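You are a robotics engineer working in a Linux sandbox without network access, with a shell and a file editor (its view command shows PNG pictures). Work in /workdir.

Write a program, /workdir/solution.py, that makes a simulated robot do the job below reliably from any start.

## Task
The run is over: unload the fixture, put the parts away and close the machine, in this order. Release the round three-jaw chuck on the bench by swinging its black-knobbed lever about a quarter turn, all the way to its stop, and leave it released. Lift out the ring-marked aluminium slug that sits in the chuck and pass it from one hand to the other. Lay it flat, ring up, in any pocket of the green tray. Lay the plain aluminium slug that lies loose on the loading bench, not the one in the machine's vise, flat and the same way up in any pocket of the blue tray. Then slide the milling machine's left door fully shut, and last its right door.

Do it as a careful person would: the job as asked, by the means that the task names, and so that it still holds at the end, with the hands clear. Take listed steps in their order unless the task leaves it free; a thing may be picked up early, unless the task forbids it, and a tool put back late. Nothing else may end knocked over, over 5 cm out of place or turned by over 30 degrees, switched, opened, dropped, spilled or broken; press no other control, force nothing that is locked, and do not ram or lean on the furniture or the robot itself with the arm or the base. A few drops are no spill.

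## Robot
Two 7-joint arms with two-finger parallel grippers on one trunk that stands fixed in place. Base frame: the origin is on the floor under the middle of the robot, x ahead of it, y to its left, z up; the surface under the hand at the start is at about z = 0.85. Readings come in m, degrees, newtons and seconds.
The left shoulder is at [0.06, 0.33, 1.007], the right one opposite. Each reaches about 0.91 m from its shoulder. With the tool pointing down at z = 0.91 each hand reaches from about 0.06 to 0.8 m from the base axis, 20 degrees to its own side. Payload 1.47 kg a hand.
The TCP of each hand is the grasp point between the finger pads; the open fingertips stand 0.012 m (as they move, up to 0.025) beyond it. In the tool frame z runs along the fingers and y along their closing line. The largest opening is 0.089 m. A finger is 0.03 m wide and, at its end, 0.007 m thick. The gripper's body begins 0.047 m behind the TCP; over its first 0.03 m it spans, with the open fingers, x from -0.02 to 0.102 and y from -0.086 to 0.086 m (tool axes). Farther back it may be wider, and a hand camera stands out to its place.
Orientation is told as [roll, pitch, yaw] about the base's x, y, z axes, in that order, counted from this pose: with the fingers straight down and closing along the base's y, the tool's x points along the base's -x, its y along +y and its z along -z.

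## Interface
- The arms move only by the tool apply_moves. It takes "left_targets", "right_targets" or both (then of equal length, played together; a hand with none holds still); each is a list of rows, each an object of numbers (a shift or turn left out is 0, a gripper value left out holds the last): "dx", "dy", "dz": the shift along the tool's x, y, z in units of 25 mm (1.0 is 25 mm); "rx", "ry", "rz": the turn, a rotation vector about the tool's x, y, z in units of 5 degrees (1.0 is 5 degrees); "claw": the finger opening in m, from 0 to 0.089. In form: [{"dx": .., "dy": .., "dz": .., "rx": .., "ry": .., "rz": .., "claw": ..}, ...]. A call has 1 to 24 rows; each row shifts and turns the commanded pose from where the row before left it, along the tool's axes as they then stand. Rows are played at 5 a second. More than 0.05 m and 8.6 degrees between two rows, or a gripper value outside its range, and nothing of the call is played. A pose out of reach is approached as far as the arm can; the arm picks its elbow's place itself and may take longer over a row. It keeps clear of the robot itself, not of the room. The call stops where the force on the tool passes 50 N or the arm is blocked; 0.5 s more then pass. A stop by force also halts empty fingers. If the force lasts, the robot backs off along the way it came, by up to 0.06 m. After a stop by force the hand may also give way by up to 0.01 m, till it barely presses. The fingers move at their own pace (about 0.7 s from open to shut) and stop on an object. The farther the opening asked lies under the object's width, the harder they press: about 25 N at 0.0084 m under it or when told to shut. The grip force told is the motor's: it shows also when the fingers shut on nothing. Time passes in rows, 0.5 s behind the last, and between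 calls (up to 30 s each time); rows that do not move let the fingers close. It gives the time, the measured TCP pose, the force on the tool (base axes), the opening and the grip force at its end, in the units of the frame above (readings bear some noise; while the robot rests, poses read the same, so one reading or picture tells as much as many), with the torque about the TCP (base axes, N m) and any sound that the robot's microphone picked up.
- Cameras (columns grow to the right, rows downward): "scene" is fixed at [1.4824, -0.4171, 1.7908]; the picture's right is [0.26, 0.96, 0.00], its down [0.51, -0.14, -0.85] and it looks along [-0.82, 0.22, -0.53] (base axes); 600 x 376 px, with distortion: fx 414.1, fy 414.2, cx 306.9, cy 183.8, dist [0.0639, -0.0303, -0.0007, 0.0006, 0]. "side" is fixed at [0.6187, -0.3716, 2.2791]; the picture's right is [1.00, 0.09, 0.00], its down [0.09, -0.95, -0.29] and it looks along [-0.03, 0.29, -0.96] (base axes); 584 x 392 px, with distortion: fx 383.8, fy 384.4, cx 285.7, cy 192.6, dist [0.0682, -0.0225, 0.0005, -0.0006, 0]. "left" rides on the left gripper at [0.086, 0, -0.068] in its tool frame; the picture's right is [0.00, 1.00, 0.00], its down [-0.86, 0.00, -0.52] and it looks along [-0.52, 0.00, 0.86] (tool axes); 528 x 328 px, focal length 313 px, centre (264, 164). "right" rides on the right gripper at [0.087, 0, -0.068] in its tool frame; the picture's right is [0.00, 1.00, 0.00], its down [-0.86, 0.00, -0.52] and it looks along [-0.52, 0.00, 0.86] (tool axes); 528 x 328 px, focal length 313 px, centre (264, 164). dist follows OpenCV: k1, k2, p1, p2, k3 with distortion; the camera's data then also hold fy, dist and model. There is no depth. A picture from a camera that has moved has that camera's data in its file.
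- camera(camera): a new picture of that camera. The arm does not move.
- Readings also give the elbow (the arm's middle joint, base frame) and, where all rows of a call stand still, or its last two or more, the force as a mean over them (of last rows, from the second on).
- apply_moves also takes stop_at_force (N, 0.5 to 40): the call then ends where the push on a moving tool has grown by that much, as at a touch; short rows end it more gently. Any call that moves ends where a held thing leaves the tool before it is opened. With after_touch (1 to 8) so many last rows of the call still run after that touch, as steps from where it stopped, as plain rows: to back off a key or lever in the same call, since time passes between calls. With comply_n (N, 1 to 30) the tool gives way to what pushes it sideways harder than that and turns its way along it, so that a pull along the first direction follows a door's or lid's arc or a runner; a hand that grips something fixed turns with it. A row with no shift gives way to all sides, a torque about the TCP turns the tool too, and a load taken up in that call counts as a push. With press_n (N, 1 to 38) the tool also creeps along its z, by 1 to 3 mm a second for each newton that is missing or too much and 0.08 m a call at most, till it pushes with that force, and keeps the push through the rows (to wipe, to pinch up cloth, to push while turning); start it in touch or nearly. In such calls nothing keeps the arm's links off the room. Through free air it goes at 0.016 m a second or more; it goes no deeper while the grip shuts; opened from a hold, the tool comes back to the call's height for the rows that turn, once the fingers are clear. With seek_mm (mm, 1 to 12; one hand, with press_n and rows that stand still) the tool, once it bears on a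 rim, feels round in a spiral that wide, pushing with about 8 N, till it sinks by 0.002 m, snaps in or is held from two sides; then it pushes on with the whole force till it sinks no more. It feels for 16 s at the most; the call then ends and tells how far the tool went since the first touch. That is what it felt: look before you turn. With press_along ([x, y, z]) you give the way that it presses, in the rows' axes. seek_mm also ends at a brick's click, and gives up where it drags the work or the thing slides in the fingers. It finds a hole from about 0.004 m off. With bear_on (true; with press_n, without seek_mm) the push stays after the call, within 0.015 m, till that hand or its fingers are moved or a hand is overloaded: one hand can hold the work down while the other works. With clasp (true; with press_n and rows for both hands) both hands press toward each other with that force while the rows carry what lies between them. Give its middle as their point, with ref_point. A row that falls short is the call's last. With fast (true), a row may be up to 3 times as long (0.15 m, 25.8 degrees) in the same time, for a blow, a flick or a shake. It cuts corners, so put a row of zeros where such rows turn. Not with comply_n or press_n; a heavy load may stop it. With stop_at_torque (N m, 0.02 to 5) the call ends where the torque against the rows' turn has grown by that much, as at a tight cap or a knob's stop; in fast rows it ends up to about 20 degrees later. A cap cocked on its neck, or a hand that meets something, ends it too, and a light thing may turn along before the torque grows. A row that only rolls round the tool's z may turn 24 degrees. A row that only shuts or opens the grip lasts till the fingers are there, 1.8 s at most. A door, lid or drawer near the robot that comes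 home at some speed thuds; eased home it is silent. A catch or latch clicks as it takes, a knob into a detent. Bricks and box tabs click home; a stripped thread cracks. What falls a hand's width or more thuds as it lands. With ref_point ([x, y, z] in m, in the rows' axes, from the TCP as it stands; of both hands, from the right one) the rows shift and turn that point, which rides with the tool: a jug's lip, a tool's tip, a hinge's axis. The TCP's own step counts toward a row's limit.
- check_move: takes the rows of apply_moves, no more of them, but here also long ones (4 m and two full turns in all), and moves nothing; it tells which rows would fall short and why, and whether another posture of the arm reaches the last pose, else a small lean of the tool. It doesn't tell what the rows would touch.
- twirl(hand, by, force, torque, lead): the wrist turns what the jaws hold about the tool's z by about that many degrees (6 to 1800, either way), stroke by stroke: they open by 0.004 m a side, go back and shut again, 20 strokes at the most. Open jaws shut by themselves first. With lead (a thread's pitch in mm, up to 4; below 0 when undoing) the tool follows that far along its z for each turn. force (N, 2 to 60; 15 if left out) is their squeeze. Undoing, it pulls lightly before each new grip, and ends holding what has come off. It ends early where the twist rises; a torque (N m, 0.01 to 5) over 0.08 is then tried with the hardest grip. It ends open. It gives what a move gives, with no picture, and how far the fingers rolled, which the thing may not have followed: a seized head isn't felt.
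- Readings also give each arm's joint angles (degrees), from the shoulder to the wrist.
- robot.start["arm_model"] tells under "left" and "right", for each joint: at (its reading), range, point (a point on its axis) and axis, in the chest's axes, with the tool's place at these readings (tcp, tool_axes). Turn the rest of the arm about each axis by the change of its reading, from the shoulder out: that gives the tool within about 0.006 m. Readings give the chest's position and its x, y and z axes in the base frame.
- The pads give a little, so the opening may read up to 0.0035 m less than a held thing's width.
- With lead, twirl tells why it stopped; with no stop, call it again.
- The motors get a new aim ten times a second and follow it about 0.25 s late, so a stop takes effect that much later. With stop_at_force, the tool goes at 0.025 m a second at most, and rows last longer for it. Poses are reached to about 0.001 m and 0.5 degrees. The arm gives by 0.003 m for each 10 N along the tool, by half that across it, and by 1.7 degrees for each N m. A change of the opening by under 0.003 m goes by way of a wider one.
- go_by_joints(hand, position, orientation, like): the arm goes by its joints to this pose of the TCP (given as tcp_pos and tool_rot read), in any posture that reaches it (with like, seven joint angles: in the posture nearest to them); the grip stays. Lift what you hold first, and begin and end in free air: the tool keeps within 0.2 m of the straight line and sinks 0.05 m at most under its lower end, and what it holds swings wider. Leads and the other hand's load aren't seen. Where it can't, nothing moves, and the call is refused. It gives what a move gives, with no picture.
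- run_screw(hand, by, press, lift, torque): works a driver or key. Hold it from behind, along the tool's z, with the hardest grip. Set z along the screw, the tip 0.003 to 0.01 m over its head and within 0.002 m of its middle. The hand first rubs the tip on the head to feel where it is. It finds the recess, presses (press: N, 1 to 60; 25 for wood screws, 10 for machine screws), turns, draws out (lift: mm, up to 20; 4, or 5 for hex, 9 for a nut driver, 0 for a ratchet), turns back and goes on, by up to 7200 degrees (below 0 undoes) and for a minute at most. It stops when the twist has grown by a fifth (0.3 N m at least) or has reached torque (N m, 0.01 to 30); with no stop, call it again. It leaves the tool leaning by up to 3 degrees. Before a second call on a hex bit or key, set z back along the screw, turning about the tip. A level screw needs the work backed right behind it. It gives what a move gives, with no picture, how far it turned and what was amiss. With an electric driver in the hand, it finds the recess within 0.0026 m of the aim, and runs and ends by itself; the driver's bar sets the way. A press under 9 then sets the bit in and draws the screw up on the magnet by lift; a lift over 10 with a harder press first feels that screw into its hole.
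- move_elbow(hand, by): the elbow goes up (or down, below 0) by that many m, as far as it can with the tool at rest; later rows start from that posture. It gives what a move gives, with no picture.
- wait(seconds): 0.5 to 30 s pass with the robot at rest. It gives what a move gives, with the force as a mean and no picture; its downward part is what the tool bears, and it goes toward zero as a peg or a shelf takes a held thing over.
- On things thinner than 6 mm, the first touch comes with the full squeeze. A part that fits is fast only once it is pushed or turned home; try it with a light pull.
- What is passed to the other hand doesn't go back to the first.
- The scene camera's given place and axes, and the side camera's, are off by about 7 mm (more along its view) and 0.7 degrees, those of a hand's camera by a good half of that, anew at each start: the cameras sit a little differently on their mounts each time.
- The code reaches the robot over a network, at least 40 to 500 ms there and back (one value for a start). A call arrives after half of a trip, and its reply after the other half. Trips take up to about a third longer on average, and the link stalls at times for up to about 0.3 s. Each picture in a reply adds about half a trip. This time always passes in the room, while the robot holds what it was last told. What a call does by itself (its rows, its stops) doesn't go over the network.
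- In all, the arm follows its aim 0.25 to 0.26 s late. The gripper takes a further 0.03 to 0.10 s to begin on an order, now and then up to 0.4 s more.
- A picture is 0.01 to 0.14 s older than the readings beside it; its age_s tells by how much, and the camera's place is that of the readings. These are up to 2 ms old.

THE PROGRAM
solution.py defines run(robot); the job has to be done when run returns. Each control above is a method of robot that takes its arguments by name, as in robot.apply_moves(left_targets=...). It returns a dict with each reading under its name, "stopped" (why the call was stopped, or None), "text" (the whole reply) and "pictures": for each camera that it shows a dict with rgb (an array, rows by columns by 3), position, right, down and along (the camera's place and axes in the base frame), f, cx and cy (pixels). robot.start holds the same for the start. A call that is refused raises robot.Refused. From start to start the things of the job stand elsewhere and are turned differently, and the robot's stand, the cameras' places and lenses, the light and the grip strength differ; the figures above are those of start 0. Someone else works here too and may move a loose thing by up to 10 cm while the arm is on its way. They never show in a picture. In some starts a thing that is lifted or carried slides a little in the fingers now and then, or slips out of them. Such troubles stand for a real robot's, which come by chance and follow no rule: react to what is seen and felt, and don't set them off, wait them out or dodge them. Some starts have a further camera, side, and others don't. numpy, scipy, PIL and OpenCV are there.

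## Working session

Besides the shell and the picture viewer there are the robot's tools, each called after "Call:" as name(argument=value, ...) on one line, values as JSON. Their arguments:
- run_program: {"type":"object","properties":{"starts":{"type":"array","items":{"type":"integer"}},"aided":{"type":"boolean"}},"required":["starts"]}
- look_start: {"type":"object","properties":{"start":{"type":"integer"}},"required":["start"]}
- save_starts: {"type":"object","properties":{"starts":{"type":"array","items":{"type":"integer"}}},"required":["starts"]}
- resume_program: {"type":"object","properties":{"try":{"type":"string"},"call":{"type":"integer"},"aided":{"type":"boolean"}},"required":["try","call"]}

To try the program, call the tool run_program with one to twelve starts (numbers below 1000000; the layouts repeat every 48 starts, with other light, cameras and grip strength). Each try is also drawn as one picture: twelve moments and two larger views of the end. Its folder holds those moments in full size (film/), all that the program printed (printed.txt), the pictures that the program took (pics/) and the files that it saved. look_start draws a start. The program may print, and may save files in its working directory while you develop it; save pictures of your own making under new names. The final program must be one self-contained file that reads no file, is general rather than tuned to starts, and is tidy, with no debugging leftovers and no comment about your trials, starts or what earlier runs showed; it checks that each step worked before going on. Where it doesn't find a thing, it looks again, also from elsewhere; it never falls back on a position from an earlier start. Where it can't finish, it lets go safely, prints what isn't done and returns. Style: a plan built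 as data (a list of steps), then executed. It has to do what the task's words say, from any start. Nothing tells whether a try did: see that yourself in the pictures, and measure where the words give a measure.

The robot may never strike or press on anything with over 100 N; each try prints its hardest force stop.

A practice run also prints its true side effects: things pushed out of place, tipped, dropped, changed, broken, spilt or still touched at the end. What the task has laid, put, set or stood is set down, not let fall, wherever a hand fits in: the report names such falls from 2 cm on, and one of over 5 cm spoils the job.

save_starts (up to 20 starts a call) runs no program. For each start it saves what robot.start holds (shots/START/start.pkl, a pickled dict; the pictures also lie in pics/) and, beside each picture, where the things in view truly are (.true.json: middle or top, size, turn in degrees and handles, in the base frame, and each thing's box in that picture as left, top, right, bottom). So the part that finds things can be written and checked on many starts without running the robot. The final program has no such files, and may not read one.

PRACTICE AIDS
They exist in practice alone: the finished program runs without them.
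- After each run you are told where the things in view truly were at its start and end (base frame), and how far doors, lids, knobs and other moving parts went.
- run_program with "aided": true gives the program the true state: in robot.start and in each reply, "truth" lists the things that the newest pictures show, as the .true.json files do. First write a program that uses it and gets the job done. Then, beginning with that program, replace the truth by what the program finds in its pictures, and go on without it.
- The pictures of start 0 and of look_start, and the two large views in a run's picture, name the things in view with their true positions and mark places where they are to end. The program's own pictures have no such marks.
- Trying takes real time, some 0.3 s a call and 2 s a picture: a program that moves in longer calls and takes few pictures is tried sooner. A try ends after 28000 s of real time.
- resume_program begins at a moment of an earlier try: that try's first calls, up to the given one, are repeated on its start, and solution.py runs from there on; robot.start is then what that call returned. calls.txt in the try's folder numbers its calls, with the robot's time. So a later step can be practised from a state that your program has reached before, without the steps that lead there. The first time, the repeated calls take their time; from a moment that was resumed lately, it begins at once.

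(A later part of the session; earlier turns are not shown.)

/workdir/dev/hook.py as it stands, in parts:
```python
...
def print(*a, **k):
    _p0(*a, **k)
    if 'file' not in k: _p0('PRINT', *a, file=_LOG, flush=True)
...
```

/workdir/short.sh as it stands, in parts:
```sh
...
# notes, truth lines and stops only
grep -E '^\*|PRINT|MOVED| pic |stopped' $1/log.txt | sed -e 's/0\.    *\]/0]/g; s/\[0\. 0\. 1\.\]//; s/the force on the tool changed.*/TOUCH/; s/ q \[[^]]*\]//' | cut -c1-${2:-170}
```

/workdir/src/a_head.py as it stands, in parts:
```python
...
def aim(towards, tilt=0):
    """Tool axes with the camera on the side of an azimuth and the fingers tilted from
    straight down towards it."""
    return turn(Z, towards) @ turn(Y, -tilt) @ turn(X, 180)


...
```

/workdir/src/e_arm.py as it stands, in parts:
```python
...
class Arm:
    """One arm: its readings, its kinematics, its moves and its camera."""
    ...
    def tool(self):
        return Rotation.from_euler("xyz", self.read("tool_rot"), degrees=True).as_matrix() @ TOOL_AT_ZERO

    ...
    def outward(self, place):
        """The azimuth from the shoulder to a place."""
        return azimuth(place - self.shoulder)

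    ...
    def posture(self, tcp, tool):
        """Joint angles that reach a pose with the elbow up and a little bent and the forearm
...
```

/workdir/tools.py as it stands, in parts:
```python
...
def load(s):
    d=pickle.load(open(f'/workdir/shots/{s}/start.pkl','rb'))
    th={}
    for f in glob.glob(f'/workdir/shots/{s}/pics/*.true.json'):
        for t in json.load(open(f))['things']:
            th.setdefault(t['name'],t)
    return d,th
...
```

View /workdir/runs/014_start33/film.png

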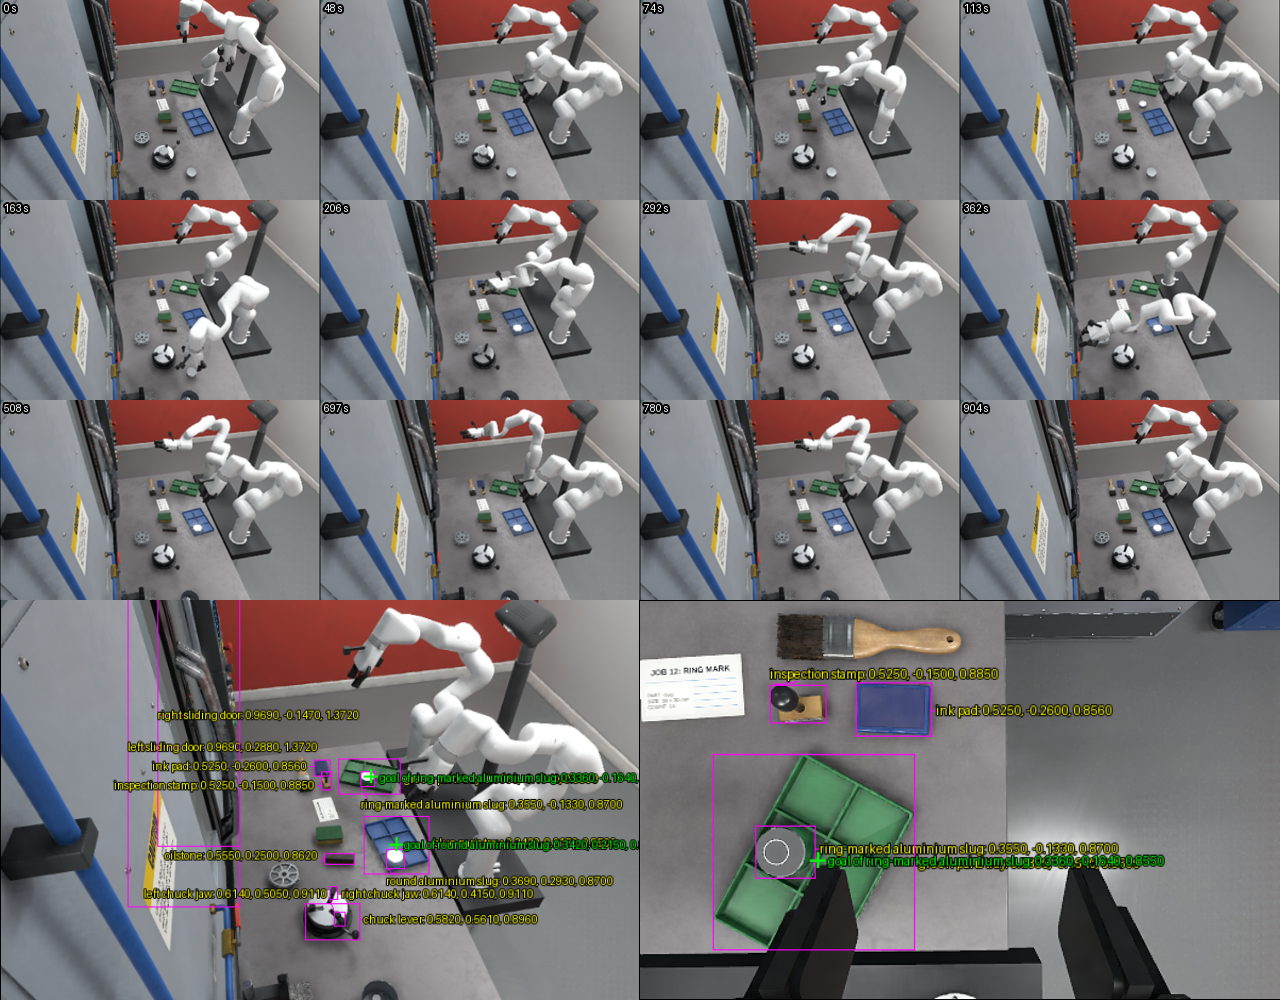

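```bash
cd /workdir && for s in 12 13 14 15 16 17 18; do echo "== $s"; grep -E 'shut_door' runs/014_start$s/log.txt | grep -v locate_handle | grep -E 'travel|^[0-9]+ <genexpr><shut_door' | sed -e 's/stopped in row/SIR/; s/the force on the tool changed.*/TOUCH/; s/ w 0[.0-9]*//' | cut -c1-150; done | head -64; grep -B1 -A1 -m1 'go_by_joints' runs/014_start33/calls.txt | cut -c1-300;  sed -n '231p;215p' runs/014_start33/calls.txt | cut -c1-400
```

```text
== 12
219 travel<travel<shut_door l t 392.3 [0.5502 0.348  1.1764] F [0.6, -0.4, 0.1] q [-1, -30, 0, 138, 2, 17, -3]  
220 travel<travel<shut_door l t 394.4 [0.7301 0.3543 1.1357] F [-0.3, 0.6, 0.9] q [-30, 13, 34, 121, 10, -33, -15]  
226 <genexpr><shut_door l t 417.8 [0.8686 0.0295 1.1114] F [0.8, 10.3, -1.0] q [20, 52, 7, 60, 24, -14, -29]  
227 <genexpr><shut_door l t 420.6 [0.8705 0.0113 1.1115] F [2.1, 2.0, 0.0] q [22, 54, 4, 55, 24, -11, -27] SIR 10 (left hand): TOUCH
235 travel<travel<shut_door r t 439.6 [ 0.5504 -0.3661  1.1775] F [0.7, 0.2, 0.3] q [-3, -30, 0, 138, 1, 16, -2]  
236 travel<travel<shut_door r t 441.7 [ 0.7302 -0.3937  1.1362] F [0.0, 0.3, -0.7] q [-45, 17, 49, 119, 18, -34, -27]  
242 <genexpr><shut_door r t 464.8 [ 0.8708 -0.0799  1.1112] F [-1.5, -9.6, -1.2] q [13, 49, 15, 65, 33, -16, -42]  
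243 <genexpr><shut_door r t 468.5 [ 0.8712 -0.051   1.1112] F [0.2, -3.1, -0.6] q [17, 51, 12, 60, 33, -15, -41] SIR 15 (right hand): TOUCH
== 13
234 travel<travel<shut_door l t 373.8 [0.5501 0.348  1.1769] F [-0.4, 0.5, 0.0] q [-2, -31, 0, 138, 2, 17, -3]  
235 travel<travel<shut_door l t 375.6 [0.7293 0.3566 1.135 ] F [0.9, -0.3, 0.2] q [-29, 13, 32, 121, 9, -34, -14]  
241 <genexpr><shut_door l t 397.1 [0.8719 0.0344 1.1131] F [2.2, 10.1, -0.2] q [20, 52, 6, 59, 23, -13, -27]  
242 <genexpr><shut_door l t 400.4 [0.8718 0.0103 1.1134] F [-0.3, 3.2, -0.7] q [23, 55, 3, 54, 23, -11, -25] SIR 13 (left hand): TOUCH
250 travel<travel<shut_door r t 416.8 [ 0.5501 -0.3657  1.1782] F [-0.5, 0.5, -0.1] q [-3, -30, -1, 138, 1, 17, -3]  
251 travel<travel<shut_door r t 418.7 [ 0.7298 -0.3916  1.1358] F [0.0, 1.0, 0.9] q [-45, 17, 49, 120, 17, -34, -26]  
257 <genexpr><shut_door r t 440.2 [ 0.869  -0.0763  1.1114] F [0.9, -10.1, -0.7] q [12, 49, 18, 65, 34, -17, -46]  
258 <genexpr><shut_door r t 443.8 [ 0.87   -0.0513  1.1117] F [2.1, -3.0, -0.5] q [18, 51, 12, 60, 36, -15, -44] SIR 15 (right hand): TOUCH
== 14
233 travel<travel<shut_door l t 401.8 [0.5511 0.3475 1.1772] F [-0.3, -0.1, 0.8] q [-2, -30, 0, 138, 1, 16, -2]  
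234 travel<travel<shut_door l t 403.7 [0.7314 0.3564 1.1354] F [1.2, -0.1, -0.4] q [-29, 14, 32, 120, 10, -34, -14]  
240 <genexpr><shut_door l t 426.3 [0.8709 0.0365 1.1116] F [0.9, 10.1, -0.2] q [19, 52, 7, 60, 22, -14, -28]  
241 <genexpr><shut_door l t 430.0 [0.8726 0.0098 1.1121] F [-0.6, 2.7, 0.5] q [23, 55, 2, 54, 23, -10, -25] SIR 15 (left hand): TOUCH
249 travel<travel<shut_door r t 447.4 [ 0.55   -0.3643  1.1779] F [-0.1, -0.3, -0.2] q [-3, -30, -1, 138, 2, 17, -3]  
250 travel<travel<shut_door r t 449.4 [ 0.7304 -0.39    1.1361] F [0.0, 0.5, -0.6] q [-45, 17, 49, 119, 18, -34, -27]  
256 <genexpr><shut_door r t 471.4 [ 0.8699 -0.076   1.1118] F [2.2, -10.4, -0.3] q [13, 49, 17, 64, 36, -17, -47]  
257 <genexpr><shut_door r t 475.0 [ 0.8713 -0.051   1.1114] F [1.0, -0.6, -0.6] q [17, 51, 13, 59, 36, -15, -45] SIR 14 (right hand): TOUCH
== 15
216 travel<travel<shut_door l t 394.3 [0.5505 0.3461 1.1777] F [0.5, -0.3, 0.0] q [-1, -31, 0, 138, 2, 16, -3]  
217 travel<travel<shut_door l t 396.3 [0.7313 0.3542 1.1356] F [0.1, -0.5, 1.2] q [-27, 13, 29, 120, 9, -33, -13]  
223 <genexpr><shut_door l t 419.2 [0.8726 0.0344 1.1114] F [0.3, 10.0, -1.6] q [19, 52, 6, 59, 21, -13, -25]  
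224 <genexpr><shut_door l t 422.7 [0.8731 0.0096 1.1118] F [0.4, 3.0, -0.6] q [23, 55, 2, 54, 22, -10, -23] SIR 13 (left hand): TOUCH
232 travel<travel<shut_door r t 441.8 [ 0.5502 -0.3636  1.1776] F [-0.2, -0.3, 0.1] q [-3, -30, 0, 138, 1, 17, -3]  
233 travel<travel<shut_door r t 443.8 [ 0.7303 -0.3877  1.136 ] F [-0.3, 0.1, -0.7] q [-45, 17, 50, 119, 17, -34, -26]  
239 <genexpr><shut_door r t 466.8 [ 0.8714 -0.0752  1.1114] F [1.3, -11.1, -2.1] q [13, 49, 17, 63, 36, -17, -47]  
240 <genexpr><shut_door r t 470.4 [ 0.8708 -0.0509  1.1114] F [-0.4, -2.4, -0.1] q [18, 51, 10, 59, 38, -14, -45] SIR 13 (right hand): TOUCH
== 16
230 travel<travel<shut_door l t 372.3 [0.552  0.3889 1.178 ] F [0.1, -0.7, 0.5] q [-5, -29, -1, 137, 3, 17, -5]  
231 travel<travel<shut_door l t 374.3 [0.7338 0.4376 1.1359] F [-0.4, -0.1, 0.1] q [12, 15, -26, 118, -9, -32, 14]  
237 <genexpr><shut_door l t 395.9 [0.8719 0.135  1.1111] F [-1.3, 9.7, -0.2] q [17, 44, -10, 74, -12, -19, 18]  
238 <genexpr><shut_door l t 399.4 [0.8721 0.1093 1.111 ] F [1.0, 2.5, -0.2] q [18, 46, -9, 71, -12, -17, 17] SIR 14 (left hand): TOUCH
246 travel<travel<shut_door r t 416.7 [ 0.5505 -0.3245  1.1784] F [-0.3, -0.3, -0.5] q [0, -31, 0, 138, 1, 16, 0]  
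247 travel<travel<shut_door r t 418.6 [ 0.7298 -0.309   1.1368] F [0.6, 0.3, 1.3] q [25, 13, -28, 121, -8, -33, 12]  
253 <genexpr><shut_door r t 440.1 [0.8714 0.021  1.1132] F [3.3, -10.7, 1.1] q [22, 59, -1, 47, -17, -7, 18]  
254 <genexpr><shut_door r t 442.9 [0.8696 0.0464 1.1138] F [0.0, -0.1, -0.2] q [22, 64, 2, 39, -17, -3, 15] SIR 11 (right hand): TOUCH
== 17
215 travel<travel<shut_door l t 328.8 [0.5495 0.3475 1.1788] F [0.1, 0.3, 0.3] q [-2, -31, 0, 138, 2, 17, -3]  
216 travel<travel<shut_door l t 330.7 [0.7289 0.3546 1.1359] F [0.8, 0.0, -0.7] q [-28, 13, 30, 121, 8, -33, -13]  
222 <genexpr><shut_door l t 352.1 [0.8705 0.0302 1.1131] F [3.1, 10.9, 1.0] q [20, 52, 6, 59, 22, -14, -27]  
223 <genexpr><shut_door l t 355.1 [0.8706 0.0105 1.1132] F [0.4, 3.0, 0.3] q [23, 54, 1, 55, 23, -10, -24] SIR 12 (left hand): TOUCH
231 travel<travel<shut_door r t 371.4 [ 0.55   -0.3656  1.1776] F [0.2, 0.5, 0.4] q [-2, -30, -1, 138, 1, 16, -3]  
232 travel<travel<shut_door r t 373.3 [ 0.7303 -0.3923  1.1358] F [0.0, -0.1, 0.1] q [-45, 17, 49, 119, 17, -34, -26]  
238 <genexpr><shut_door r t 396.0 [ 0.8709 -0.0806  1.1118] F [0.4, -11.1, -2.3] q [13, 49, 15, 65, 32, -17, -42]  
239 <genexpr><shut_door r t 399.7 [ 0.872  -0.0507  1.112 ] F [-0.5, -2.8, -0.5] q [17, 51, 12, 60, 33, -15, -41] SIR 15 (right hand): TOUCH
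== 18
216 travel<travel<shut_door l t 396.3 [0.5486 0.3267 1.1778] F [0.2, 0.2, -0.1] q [0, -31, 0, 138, 1, 17, -1]  
217 travel<travel<shut_door l t 398.4 [0.7266 0.3136 1.1357] F [-0.5, 1.1, 0.0] q [26, 12, -29, 122, -8, -34, 12]  
223 <genexpr><shut_door l t 422.1 [ 0.8671 -0.0218  1.1109] F [2.9, 10.0, 0.7] q [22, 57, -3, 50, -16, -9, 18]  
224 <genexpr><shut_door l t 424.8 [ 0.8696 -0.0378  1.1115] F [-0.7, 3.3, 0.4] q [22, 61, 0, 43, -17, -5, 16] SIR 9 (left hand): TOUCH
232 travel<travel<shut_door r t 443.3 [ 0.5529 -0.3869  1.1779] F [-1.5, 1.0, 0.1] q [-5, -29, -1, 137, 2, 17, -5]  
233 travel<travel<shut_door r t 445.4 [ 0.7366 -0.434   1.1361] F [-0.2, -0.1, 0.8] q [-28, 15, 23, 117, 7, -32, -11]  
239 <genexpr><shut_door r t 468.2 [ 0.8768 -0.1289  1.1116] F [-1.2, -10.5, 1.6] q [11, 46, 8, 71, 17, -18, -22]  
240 <genexpr><shut_door r t 472.1 [ 0.8767 -0.0988  1.1114] F [0.6, -2.2, 0.0] q [14, 47, 7, 68, 17, -16, -22] SIR 15 (right hand): TOUCH
2 0.5 s camera
3 4.1 s go_by_joints
4 4.3 s camera
215 356.7 s apply_moves
231 403.1 s apply_moves
```

```bash
cd /workdir && grep -n 'MOVED' runs/014_start16/log.txt | cut -c1-170; sed -n '20,72p' runs/014_start16/log.txt | sed -e 's/stopped in row/SIR/; s/the force on the tool changed.*/TOUCH/' | cut -c1-150
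```

```text
15 <genexpr><release_chuck l t 35.1 [0.5538 0.5537 0.9132] F [-2.9, -0.6, 1.0] w 0.0278 q [-22, 16, -1, 104, 0, 59, -74]  
16 <genexpr><release_chuck l t 38.1 [0.5796 0.571  0.916 ] F [-2.6, -0.5, 0.7] w 0.0278 q [-24, 22, 0, 95, 0, 62, -88] SIR 12 (left hand): TOUCH
17 claw<release_chuck l t 39.2 [0.5805 0.571  0.9158] F [-0.2, -0.1, 0.6] w 0.0495 q [-24, 22, 0, 96, 0, 61, -88]  
18 <genexpr><withdraw<release_chuck l t 42.2 [0.5809 0.5709 0.9751] F [-0.7, 0.2, -0.1] w 0.0495 q [-24, 19, 0, 89, 0, 70, -88]  
19 pic 6 ring- [0.64, 0.46, 0.917] tilt 0 round [0.477, 0.333, 0.865] tilt 0
* knob [0.5766 0.5703 0.903 ] 0.977
* swing 92.662 91.293 True
20 <genexpr><withdraw<clear_hands<c l t 45.6 [0.5819 0.5711 1.0345] F [0.4, 0.4, 0.0] w 0.0495 q [-24, 19, 0, 80, 0, 80, -88]  
21 travel<park<clear_hands<clear_ha l t 48.3 [0.3698 0.3399 1.2199] F [-0.3, -1.0, 0.3] w 0.0495 q [-2, -51, 0, 126, 1, 73, -2]  
22 travel<travel<look_down<look_dow l t 49.9 [0.479  0.1559 1.144 ] F [-0.3, -0.7, 0.0] w 0.0495 q [23, -27, 0, 126, -4, 50, 8]  
23 travel<travel<look_down<look_dow l t 52.2 [ 0.5876 -0.027   1.0672] F [-0.2, 0.1, -1.3] w 0.0495 q [29, 9, 5, 101, -1, 38, 1]  
24 claw<look_down<look_down<pass_sl l t 54.2 [ 0.5878 -0.028   1.0673] F [0.1, 0.3, 0.1] w 0.0877 q [29, 9, 5, 101, -1, 38, 1]  
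25 pic 7 ring- [0.64, 0.46, 0.917] tilt 0 round [0.477, 0.333, 0.865] tilt 0
26 travel<look_down<look_down<searc l t 57.1 [0.6009 0.4497 1.0669] F [0.1, 0.2, -0.9] w 0.0877 q [-11, -7, -1, 120, 0, 35, 0]  
27 pic 8 ring- [0.64, 0.46, 0.917] tilt 0 round [0.477, 0.333, 0.865] tilt 0
* search ring-marked slug ([0.6378 0.4602 0.9195] [0. 0. 1.] 1.228)
28 travel<locate<take<pass_slug l t 60.7 [0.6375 0.4604 1.0298] F [0.1, 1.0, 1.1] w 0.0877 q [-11, 23, -1, 75, 0, 81, 0]  
29 pic 9 ring- [0.64, 0.46, 0.917] tilt 0 round [0.477, 0.333, 0.865] tilt 0
* located ring-marked slug ([0.6381 0.4592 0.9151] [0. 0. 1.] 1.405)
* ring 0.975
* grip [0.6441 0.4594 0.9271] -9.900 0.000 0.001
30 travel<take<pass_slug l t 62.6 [0.6434 0.4598 0.9868] F [0.2, 0.1, 0.7] w 0.0877 q [-12, 24, 0, 80, 0, 74, -10]  
31 <genexpr><take<pass_slug l t 65.7 [0.6435 0.4591 0.9273] F [-0.1, -0.5, -0.1] w 0.0877 q [-12, 26, 0, 88, 0, 65, -10]  
32 claw<grip<take<pass_slug l t 67.5 [0.6435 0.4586 0.9275] F [-0.2, -1.7, 0.0] w 0.0579 q [-12, 26, 0, 88, 0, 65, -10]  
33 <genexpr><go<take<pass_slug l t 68.9 [0.6451 0.4595 0.947 ] F [0.7, 0.0, -1.9] w 0.0579 q [-12, 26, 0, 85, 0, 68, -10]  
34 <genexpr><rise<take<pass_slug l t 70.0 [0.6454 0.4606 0.9752] F [0.4, 0.2, -2.0] w 0.0579 q [-12, 25, 0, 81, 0, 72, -10]  
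35 pic 10 ring- [0.642, 0.461, 0.965] tilt 0 round [0.477, 0.333, 0.865] tilt 0
* held [0.6412 0.4605 0.9637] offset [-0.0043  0.      0.0115] 0.000 0.888
* spot [ 0.68 -0.07  0.92] 5.000 0.041
36 travel<travel<pass_slug l t 73.2 [0.655  0.235  0.9724] F [-0.1, -0.5, -2.4] w 0.0579 q [8, 26, 0, 80, 0, 73, 13]  
37 travel<travel<pass_slug l t 75.0 [0.6634 0.0086 0.9702] F [-0.4, -0.2, -1.8] w 0.0579 q [26, 52, 3, 37, -2, 89, 33]  
38 travel<travel<pass_slug r t 77.4 [ 0.5379 -0.2599  1.1054] F [-0.5, 0.4, 0.1] w 0.0889 q [-9, -15, 0, 124, 54, 62, -78]  
39 travel<travel<travel<pass_slug r t 79.6 [ 0.622  -0.2197  1.0489] F [-0.2, -0.9, 0.0] w 0.0889 q [-8, 15, -1, 100, 63, 79, -102]  
40 travel<travel<travel<pass_slug r t 82.4 [ 0.7056 -0.18    0.9902] F [-0.3, -0.7, -0.5] w 0.0889 q [-8, 61, 1, 42, 63, 103, -105]  
41 claw<pass_slug r t 83.8 [ 0.7056 -0.1799  0.9901] F [-0.8, 0.5, 0.4] w 0.08 q [-8, 61, 1, 42, 63, 103, -105]  
42 <genexpr><go<pass_slug l t 86.2 [ 0.6836 -0.0655  0.9297] F [-0.9, -0.8, -1.0] w 0.0579 q [18, 46, 12, 63, 19, 55, 21]  
43 pic 11 ring- [0.681, -0.071, 0.921] tilt 30 round [0.477, 0.333, 0.865] tilt 0
* held [ 0.6797 -0.0717  0.9195] offset [-0.0045  0.      0.0118] 0.000 1.020
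44 <genexpr><go<pass_slug r t 88.1 [ 0.6945 -0.1366  0.9445] F [0.0, -0.4, 1.5] w 0.08 q [-4, 57, 2, 54, 63, 96, -112]  
45 <genexpr><go<pass_slug r t 91.2 [ 0.6831 -0.0819  0.9233] F [0.0, -0.3, -0.1] w 0.08 q [1, 54, 1, 62, 66, 90, -115]  
46 claw<grip<pass_slug r t 93.0 [ 0.6834 -0.0822  0.9237] F [1.4, 1.6, -0.5] w 0.058 q [1, 54, 1, 62, 66, 90, -115]  
47 claw<release<pass_slug l t 94.0 [ 0.6841 -0.065   0.9301] F [0.9, 0.9, 1.1] w 0.0721 q [18, 46, 12, 63, 19, 55, 22]  
48 <genexpr><withdraw<clear_hands<c l t 97.1 [ 0.6801 -0.0344  0.9824] F [0.2, -0.2, 0.2] w 0.0721 q [15, 40, 12, 65, 19, 60, 21]  
* set down [ 0.6801 -0.0641  0.8844] 68.000
49 <genexpr><rise<set_down<clear_ha r t 99.1 [ 0.6842 -0.0836  0.9746] F [0.7, -0.8, -7.6] w 0.058 q [0, 51, 1, 61, 65, 91, -110]  
50 travel<travel<travel<set_down<cl r t 100.6 [ 0.6835 -0.0794  0.9739] F [1.8, -1.2, -7.4] w 0.058 q [3, 33, 1, 90, 77, 68, -115]  
51 travel<travel<travel<travel<set_ r t 101.7 [ 0.6826 -0.0768  0.9733] F [-0.3, -1.2, -6.1] w 0.058 q [5, 27, 2, 99, 85, 57, -118]  
52 travel<travel<travel<travel<set_ r t 101.7 [ 0.6826 -0.0768  0.9733] F [-0.3, -1.2, -6.1] w 0.058 q [5, 27, 2, 99, 85, 57, -118]  
53 <genexpr><go<travel<travel<trave r t 102.9 [ 0.6816 -0.0748  0.9744] F [-1.3, -1.9, -6.7] w 0.058 q [7, 22, 4, 105, 94, 46, -120]  
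54 travel<travel<travel<travel<set_ r t 102.9 [ 0.6816 -0.0748  0.9744] F [-1.3, -1.9, -6.7] w 0.058 q [7, 22, 4, 105, 94, 46, -120]  
55 <genexpr><go<travel<travel<trave r t 104.2 [ 0.6808 -0.0719  0.9746] F [-2.8, -1.4, -5.9] w 0.058 q [10, 19, 5, 109, 106, 34, -125]  
56 travel<travel<travel<travel<set_ r t 104.2 [ 0.6808 -0.0719  0.9746] F [-2.8, -1.4, -5.9] w 0.058 q [10, 19, 5, 109, 106, 34, -125]  
57 <genexpr><go<travel<travel<trave r t 105.4 [ 0.6811 -0.0696  0.9753] F [-3.7, -1.0, -5.3] w 0.058 q [14, 18, 6, 109, 123, 24, -134]  
```

```bash
cd /workdir && sed -n '73,90p' runs/014_start16/log.txt | sed -e 's/stopped in row/SIR/; s/the force on the tool changed.*/TOUCH/' | cut -c1-150; ls runs/014_start16/film; grep -h -A3 '^\* set down' runs/014_start1[2-8]/log.txt runs/014_start33/log.txt runs/013*/log.txt | grep -E 'set down|rise' | cut -c1-150
```

```text
58 travel<travel<travel<travel<set_ r t 105.4 [ 0.6811 -0.0696  0.9753] F [-3.7, -1.0, -5.3] w 0.058 q [14, 18, 6, 109, 123, 24, -134]  
59 <genexpr><go<travel<travel<trave r t 106.7 [ 0.6813 -0.0671  0.976 ] F [-0.9, -1.8, -3.3] w 0.058 q [21, 18, 1, 106, 146, 15, -151]  
60 travel<travel<travel<travel<set_ r t 106.7 [ 0.6813 -0.0671  0.976 ] F [-0.9, -1.8, -3.3] w 0.058 q [21, 18, 1, 106, 146, 15, -151]  
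61 <genexpr><go<travel<travel<trave r t 107.9 [ 0.6799 -0.0641  0.9744] F [-1.0, -0.9, -4.2] w 0.058 q [39, 20, -17, 104, 173, 12, -168]  
62 <genexpr><lower<set_down<clear_h r t 113.4 [ 0.6808 -0.0635  0.8916] F [-1.0, -0.4, -2.6] w 0.058 q [67, 37, -47, 109, 166, 25, -141]  
63 <genexpr><lower<set_down<clear_h r t 115.0 [ 0.6798 -0.0636  0.8827] F [-0.3, -0.1, 0.0] w 0.058 q [67, 38, -46, 109, 166, 25, -141] SIR 5 (right h
64 claw<release<withdraw<set_down<c r t 116.1 [ 0.6809 -0.0631  0.8841] F [0.1, 0.6, 2.1] w 0.0722 q [67, 38, -46, 109, 166, 26, -141]  
65 <genexpr><withdraw<set_down<clea r t 119.2 [ 0.6284 -0.0853  0.9079] F [-0.5, 0.6, -0.9] w 0.0722 q [81, 29, -58, 122, 167, 28, -144]  
66 <genexpr><rise<withdraw<set_down r t 120.6 [ 0.6294 -0.085   0.9732] F [-0.1, -0.3, 0.5] w 0.0722 q [88, 23, -66, 119, 160, 19, -141]  
67 travel<travel<park<clear_hands<c l t 122.5 [0.5247 0.1525 1.1011] F [-0.5, 1.1, 0.2] w 0.0718 q [16, -12, 0, 115, 10, 57, 15]  
68 travel<travel<park<clear_hands<c l t 124.9 [0.3703 0.339  1.2199] F [-0.4, 0.0, -0.3] w 0.0718 q [-2, -50, 0, 126, 1, 73, -2]  
69 travel<travel<travel<travel<park r t 129.2 [ 0.5968 -0.116   1.0037] F [0.9, 0.7, -0.7] w 0.0722 q [29, 4, -5, 143, 5, -30, -2]  
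70 travel<travel<travel<travel<park r t 131.1 [ 0.5656 -0.1487  1.0346] F [0.1, 0.1, -0.3] w 0.0722 q [28, -9, -2, 147, 24, -18, -17]  
71 travel<travel<travel<park<clear_ r t 132.6 [ 0.4996 -0.2121  1.0959] F [-1.1, 0.2, -1.1] w 0.0722 q [14, -34, 0, 150, -5, 14, 9]  
72 travel<travel<park<clear_hands<c r t 134.6 [ 0.3703 -0.34    1.2199] F [0.2, -0.2, 0.3] w 0.0722 q [-2, -51, 0, 126, 1, 73, -2]  
73 travel<look_down<look_down<searc r t 136.9 [ 0.3212 -0.1413  1.067 ] F [-0.1, 0.6, -0.3] w 0.0722 q [35, -57, 0, 155, 0, 51, 0]  
74 claw<look_down<look_down<search< r t 138.0 [ 0.3212 -0.1413  1.067 ] F [-0.2, 0.3, 0.1] w 0.0877 q [35, -57, 0, 155, 0, 51, 0]  
75 pic 12 ring- [0.693, -0.058, 0.865] tilt 0 round [0.477, 0.333, 0.865] tilt 0
00_0s.png
01_35s.png
02_54s.png
03_80s.png
04_104s.png
05_137s.png
06_161s.png
07_203s.png
08_258s.png
09_323s.png
10_380s.png
11_457s.png
* set down [ 0.6822 -0.0805  0.8844] 68.000
* set down [ 0.6822 -0.0805  0.8844] 68.000
* set down [ 0.6822 -0.0805  0.8844] 68.000
* set down [ 0.6822 -0.0905  0.8844] 68.000
* set down [ 0.6801 -0.0641  0.8844] 68.000
49 <genexpr><rise<set_down<clear_ha r t 99.1 [ 0.6842 -0.0836  0.9746] F [0.7, -0.8, -7.6] w 0.058 q [0, 51, 1, 61, 65, 91, -110]  
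* set down [ 0.6822 -0.0805  0.8844] 68.000
* set down [ 0.6822 -0.1205  0.8844] 68.000
* set down [0.4122 0.0195 0.8844] 68.000
47 <genexpr><rise<set_down<clear_ha r t 93.2 [0.4453 0.0181 0.9731] F [0.8, -1.2, -10.4] w 0.0581 q [10, 9, 7, 124, 78, 71, -127]  
* set down [ 0.6822 -0.0805  0.8844] 68.000
* set down [ 0.68 -0.07  0.9 ] 0.000
* set down [0.6531 0.1611 0.9007] -7.520
* set down [ 0.6822 -0.1705  0.8844] 68.000
* set down [ 0.3467 -0.0402  0.8844] 68.000
```

View /workdir/runs/014_start16/film.png

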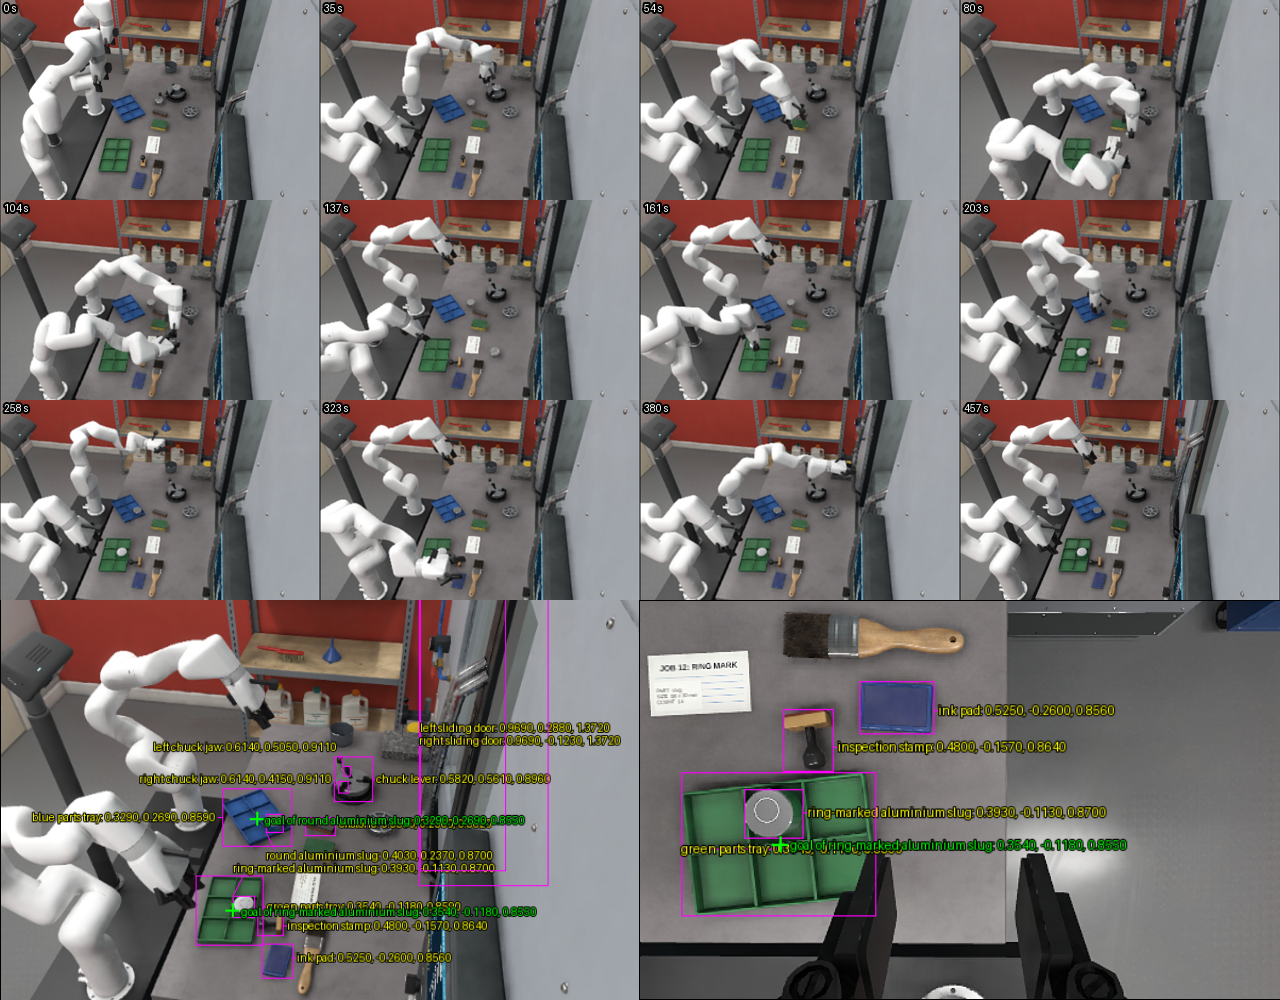

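```bash
cd /workdir && grep -E 'locate_handle|travel<park<find|travel<travel<park<find' runs/014_start33/log.txt | head -22 | sed -e 's/ F \[[^]]*\]//; s/ w 0[.0-9]*//' | cut -c1-130; cat > dev/t9.py <<'EOF'
from dev.lib import *
class R: pass
r=R(); r.start=load(1)[0]
for side in ('left','right'):
  a=Arm(r,side,dict(r.start))
  for tilt in (80,90,100):
    out=[]
    for y in ((0.463,-0.04) if side=='left' else (-0.454,-0.3,0.047,0.09)):
      for back in (0.2,0.0):
        p=np.array([0.878,y,1.11]); tool=aim(a.outward(p),tilt)
        q=a.posture(p-(0.007+back)*tool[:,2],tool)
        out.append(None if q is None else [int(q[i]) for i in (1,3,5)])
    print(side,tilt,out)
EOF
python -m dev.t9
```

```text
110 travel<travel<locate_handle<find l t 195.4 [0.4745 0.2705 1.2102] q [14, -47, 0, 144, -52, 30, 56]  
160 travel<travel<park<find_doors l t 270.3 [0.4497 0.2456 1.2096] q [23, -50, 0, 145, -56, 38, 62]  
161 travel<travel<park<find_doors l t 272.5 [0.3699 0.3396 1.2204] q [-2, -50, 0, 126, 1, 73, -2]  
162 travel<travel<locate_handle<find r t 274.6 [ 0.4747 -0.2693  1.2096] q [13, -46, 0, 144, -52, 29, 56]  
212 travel<travel<park<find_doors r t 349.5 [ 0.4497 -0.2451  1.21  ] q [23, -50, 0, 144, -55, 38, 61]  
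213 travel<travel<park<find_doors r t 351.6 [ 0.37   -0.34    1.2199] q [-2, -51, 0, 126, 1, 73, -2]  
248 travel<travel<locate_handle<shut r t 446.6 [ 0.4754 -0.2704  1.2096] q [13, -46, 0, 144, -52, 29, 56]  
338 travel<travel<locate_handle<shut r t 583.5 [ 0.4746 -0.2697  1.2097] q [13, -47, 0, 144, -52, 29, 56]  
427 travel<travel<locate_handle<shut r t 719.0 [ 0.4755 -0.2698  1.2093] q [13, -46, 0, 144, -52, 29, 56]  
540 travel<locate_handle<shut_door r t 888.1 [ 0.53   -0.1202  1.2002] q [49, 1, -3, 137, 48, -71, -30]  
542 travel<locate_handle<shut_door r t 891.2 [ 0.5303 -0.3005  1.2   ] q [-15, -10, -1, 151, -39, -68, 24]  
left 80 [[3, 130, -34], [41, 80, -21], [14, 115, -30], [62, 43, -5]]
left 90 [[14, 132, -56], [47, 78, -35], [24, 116, -51], [69, 36, -16]]
left 100 [[28, 127, -76], [55, 71, -46], [37, 111, -68], None]
right 80 [[2, 131, -34], [41, 80, -21], [1, 133, -34], [39, 83, -22], [15, 114, -30], [63, 40, -4], [18, 110, -28], None]
right 90 [[13, 132, -56], [46, 78, -35], [12, 134, -57], [44, 81, -36], [24, 116, -50], None, [27, 111, -49], None]
right 100 [[28, 128, -76], [54, 71, -46], [27, 129, -77], [52, 75, -48], [37, 110, -68], None, [40, 105, -65], None]
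```

```bash
cd /workdir && grep -E '^(11[0-9]|12[0-9]|13[0-9]|16[2-9]|17[0-5]|32[6-9]|33[01]) ' runs/014_start33/log.txt | grep -v ' pic ' | sed -e 's/ F \[[^]]*\]//; s/ w 0[.0-9]*//; s/travel</t</g' | cut -c1-120; grep -c . runs/014_start33/calls.txt; sed -n '110,120p' runs/014_start33/calls.txt
```

```text
110 t<t<locate_handle<find l t 195.4 [0.4745 0.2705 1.2102] q [14, -47, 0, 144, -52, 30, 56]  
111 t<t<t<t<loca l t 197.0 [0.5008 0.2525 1.2078] q [15, -40, 1, 142, -77, 29, 82]  
112 t<t<t<t<loca l t 201.0 [0.5274 0.235  1.2049] q [38, -10, 3, 131, 78, -58, -60]  
113 t<t<t<locate_hand l t 206.2 [0.5803 0.2    1.2001] q [-15, -21, 41, 133, -115, 50, 136]  
115 t<t<t<t<loca l t 207.6 [0.58   0.2219 1.2   ] q [-15, -23, 36, 135, -121, 45, 141]  
116 t<t<t<t<loca l t 208.7 [0.5799 0.245  1.2   ] q [-15, -25, 31, 136, -130, 40, 147]  
117 t<t<t<t<loca l t 210.1 [0.5795 0.2674 1.1999] q [4, -24, 9, 138, -139, 42, 147]  
118 t<t<t<t<loca l t 211.5 [0.5805 0.2897 1.2005] q [31, -26, -18, 140, -147, 44, 141]  
119 t<t<t<t<loca l t 212.7 [0.5804 0.3118 1.2   ] q [36, -29, -27, 141, -154, 41, 143]  
120 t<t<t<t<loca l t 213.9 [0.5798 0.3345 1.2001] q [55, -41, -47, 141, -160, 41, 132]  
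121 t<t<t<t<loca l t 215.0 [0.58   0.3571 1.2001] q [56, -45, -52, 140, -167, 36, 132]  
122 t<t<t<t<loca l t 222.2 [0.5798 0.3799 1.2002] q [-57, -37, 44, 141, 159, 41, -135]  
124 t<t<t<t<loca l t 224.0 [0.5798 0.4025 1.1998] q [-34, -26, 20, 140, 154, 40, -147]  
125 t<t<t<t<loca l t 225.1 [0.5799 0.4245 1.2002] q [-35, -24, 16, 139, 145, 45, -142]  
126 t<t<t<t<loca l t 226.5 [0.5797 0.4472 1.1999] q [-11, -21, -9, 137, 138, 43, -145]  
127 t<t<t<t<loca l t 227.6 [0.58   0.4697 1.2006] q [-12, -19, -12, 135, 130, 48, -140]  
128 t<t<t<t<loca l t 229.1 [0.5799 0.4922 1.2003] q [13, -21, -39, 132, 122, 46, -141]  
129 t<t<t<t<loca l t 230.1 [0.5797 0.5154 1.1999] q [12, -17, -43, 130, 116, 52, -135]  
130 t<t<t<t<loca l t 231.2 [0.5801 0.538  1.1998] q [9, -12, -46, 127, 112, 60, -130]  
131 t<t<t<t<loca l t 232.4 [0.5802 0.5595 1.2003] q [8, -6, -50, 123, 109, 69, -126]  
133 t<t<t<t<loca l t 234.7 [0.5742 0.5531 1.1995] q [8, -8, -49, 125, 108, 67, -127]  
134 t<t<t<t<loca l t 235.6 [0.5678 0.5467 1.1997] q [4, -10, -45, 126, 108, 66, -127]  
135 t<t<t<t<loca l t 236.6 [0.5615 0.5406 1.1997] q [4, -12, -44, 128, 107, 65, -128]  
136 t<t<t<t<loca l t 237.6 [0.555  0.5352 1.2001] q [1, -14, -40, 129, 107, 64, -128]  
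137 t<t<t<t<loca l t 238.6 [0.549  0.529  1.2005] q [0, -16, -40, 131, 107, 63, -128]  
138 t<t<t<t<loca l t 239.5 [0.5424 0.5229 1.2001] q [0, -18, -39, 133, 106, 62, -128]  
139 t<t<t<t<loca l t 240.5 [0.5368 0.5165 1.2003] q [-2, -19, -36, 134, 106, 62, -128]  
162 t<t<locate_handle<find r t 274.6 [ 0.4747 -0.2693  1.2096] q [13, -46, 0, 144, -52, 29, 56]  
163 t<t<t<t<loca r t 276.2 [ 0.501  -0.252   1.2072] q [16, -40, 0, 142, -77, 29, 82]  
164 t<t<t<t<loca r t 280.2 [ 0.5273 -0.2347  1.2048] q [39, -10, 3, 131, 79, -58, -60]  
165 t<t<t<locate_hand r t 285.0 [ 0.58   -0.2002  1.2003] q [-16, -21, 41, 133, -115, 50, 136]  
167 t<t<t<t<loca r t 286.5 [ 0.5796 -0.223   1.2   ] q [-16, -23, 36, 135, -122, 44, 141]  
168 t<t<t<t<loca r t 287.6 [ 0.58   -0.245   1.2001] q [-13, -25, 29, 136, -130, 40, 146]  
169 t<t<t<t<loca r t 288.9 [ 0.5804 -0.268   1.1997] q [4, -23, 9, 138, -139, 42, 146]  
170 t<t<t<t<loca r t 290.4 [ 0.5804 -0.2904  1.2005] q [31, -26, -18, 140, -146, 44, 141]  
171 t<t<t<t<loca r t 291.5 [ 0.5799 -0.3121  1.2006] q [36, -29, -27, 141, -154, 41, 142]  
172 t<t<t<t<loca r t 292.8 [ 0.5805 -0.3347  1.1998] q [54, -40, -46, 141, -160, 41, 133]  
173 t<t<t<t<loca r t 293.8 [ 0.58   -0.357   1.2003] q [55, -44, -51, 140, -166, 36, 133]  
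174 t<t<t<t<loca r t 301.1 [ 0.5798 -0.3797  1.1999] q [-57, -37, 44, 141, 159, 41, -135]  
326 t<t<t<t<shut r t 558.4 [ 0.5923 -0.5724  1.1837] q [-14, -5, -24, 123, 113, 59, -126]  
327 t<t<t<t<shut r t 559.5 [ 0.6137 -0.5487  1.1759] q [-12, -6, -20, 123, 118, 49, -129]  
328 t<t<t<t<shut r t 562.7 [ 0.635  -0.5235  1.1676] q [76, -61, -76, 132, 9, -24, -66]  
329 t<t<t<t<shut r t 566.1 [ 0.6564 -0.5     1.1593] q [-30, 11, -2, 121, -47, -51, 33]  
330 t<t<t<t<shut r t 567.2 [ 0.6773 -0.4755  1.1513] q [-24, 10, 0, 123, -35, -44, 25]  
331 t<t<t<shut_door r t 568.8 [ 0.72   -0.4273  1.1354] q [-7, 11, 0, 122, 0, -33, 0]  
547
110 197.0 s go_by_joints
111 201.0 s go_by_joints
112 206.2 s go_by_joints
113 206.4 s camera
114 207.6 s go_by_joints
115 208.7 s go_by_joints
116 210.1 s go_by_joints
117 211.5 s go_by_joints
118 212.7 s go_by_joints
119 213.9 s go_by_joints
120 215.0 s go_by_joints
```

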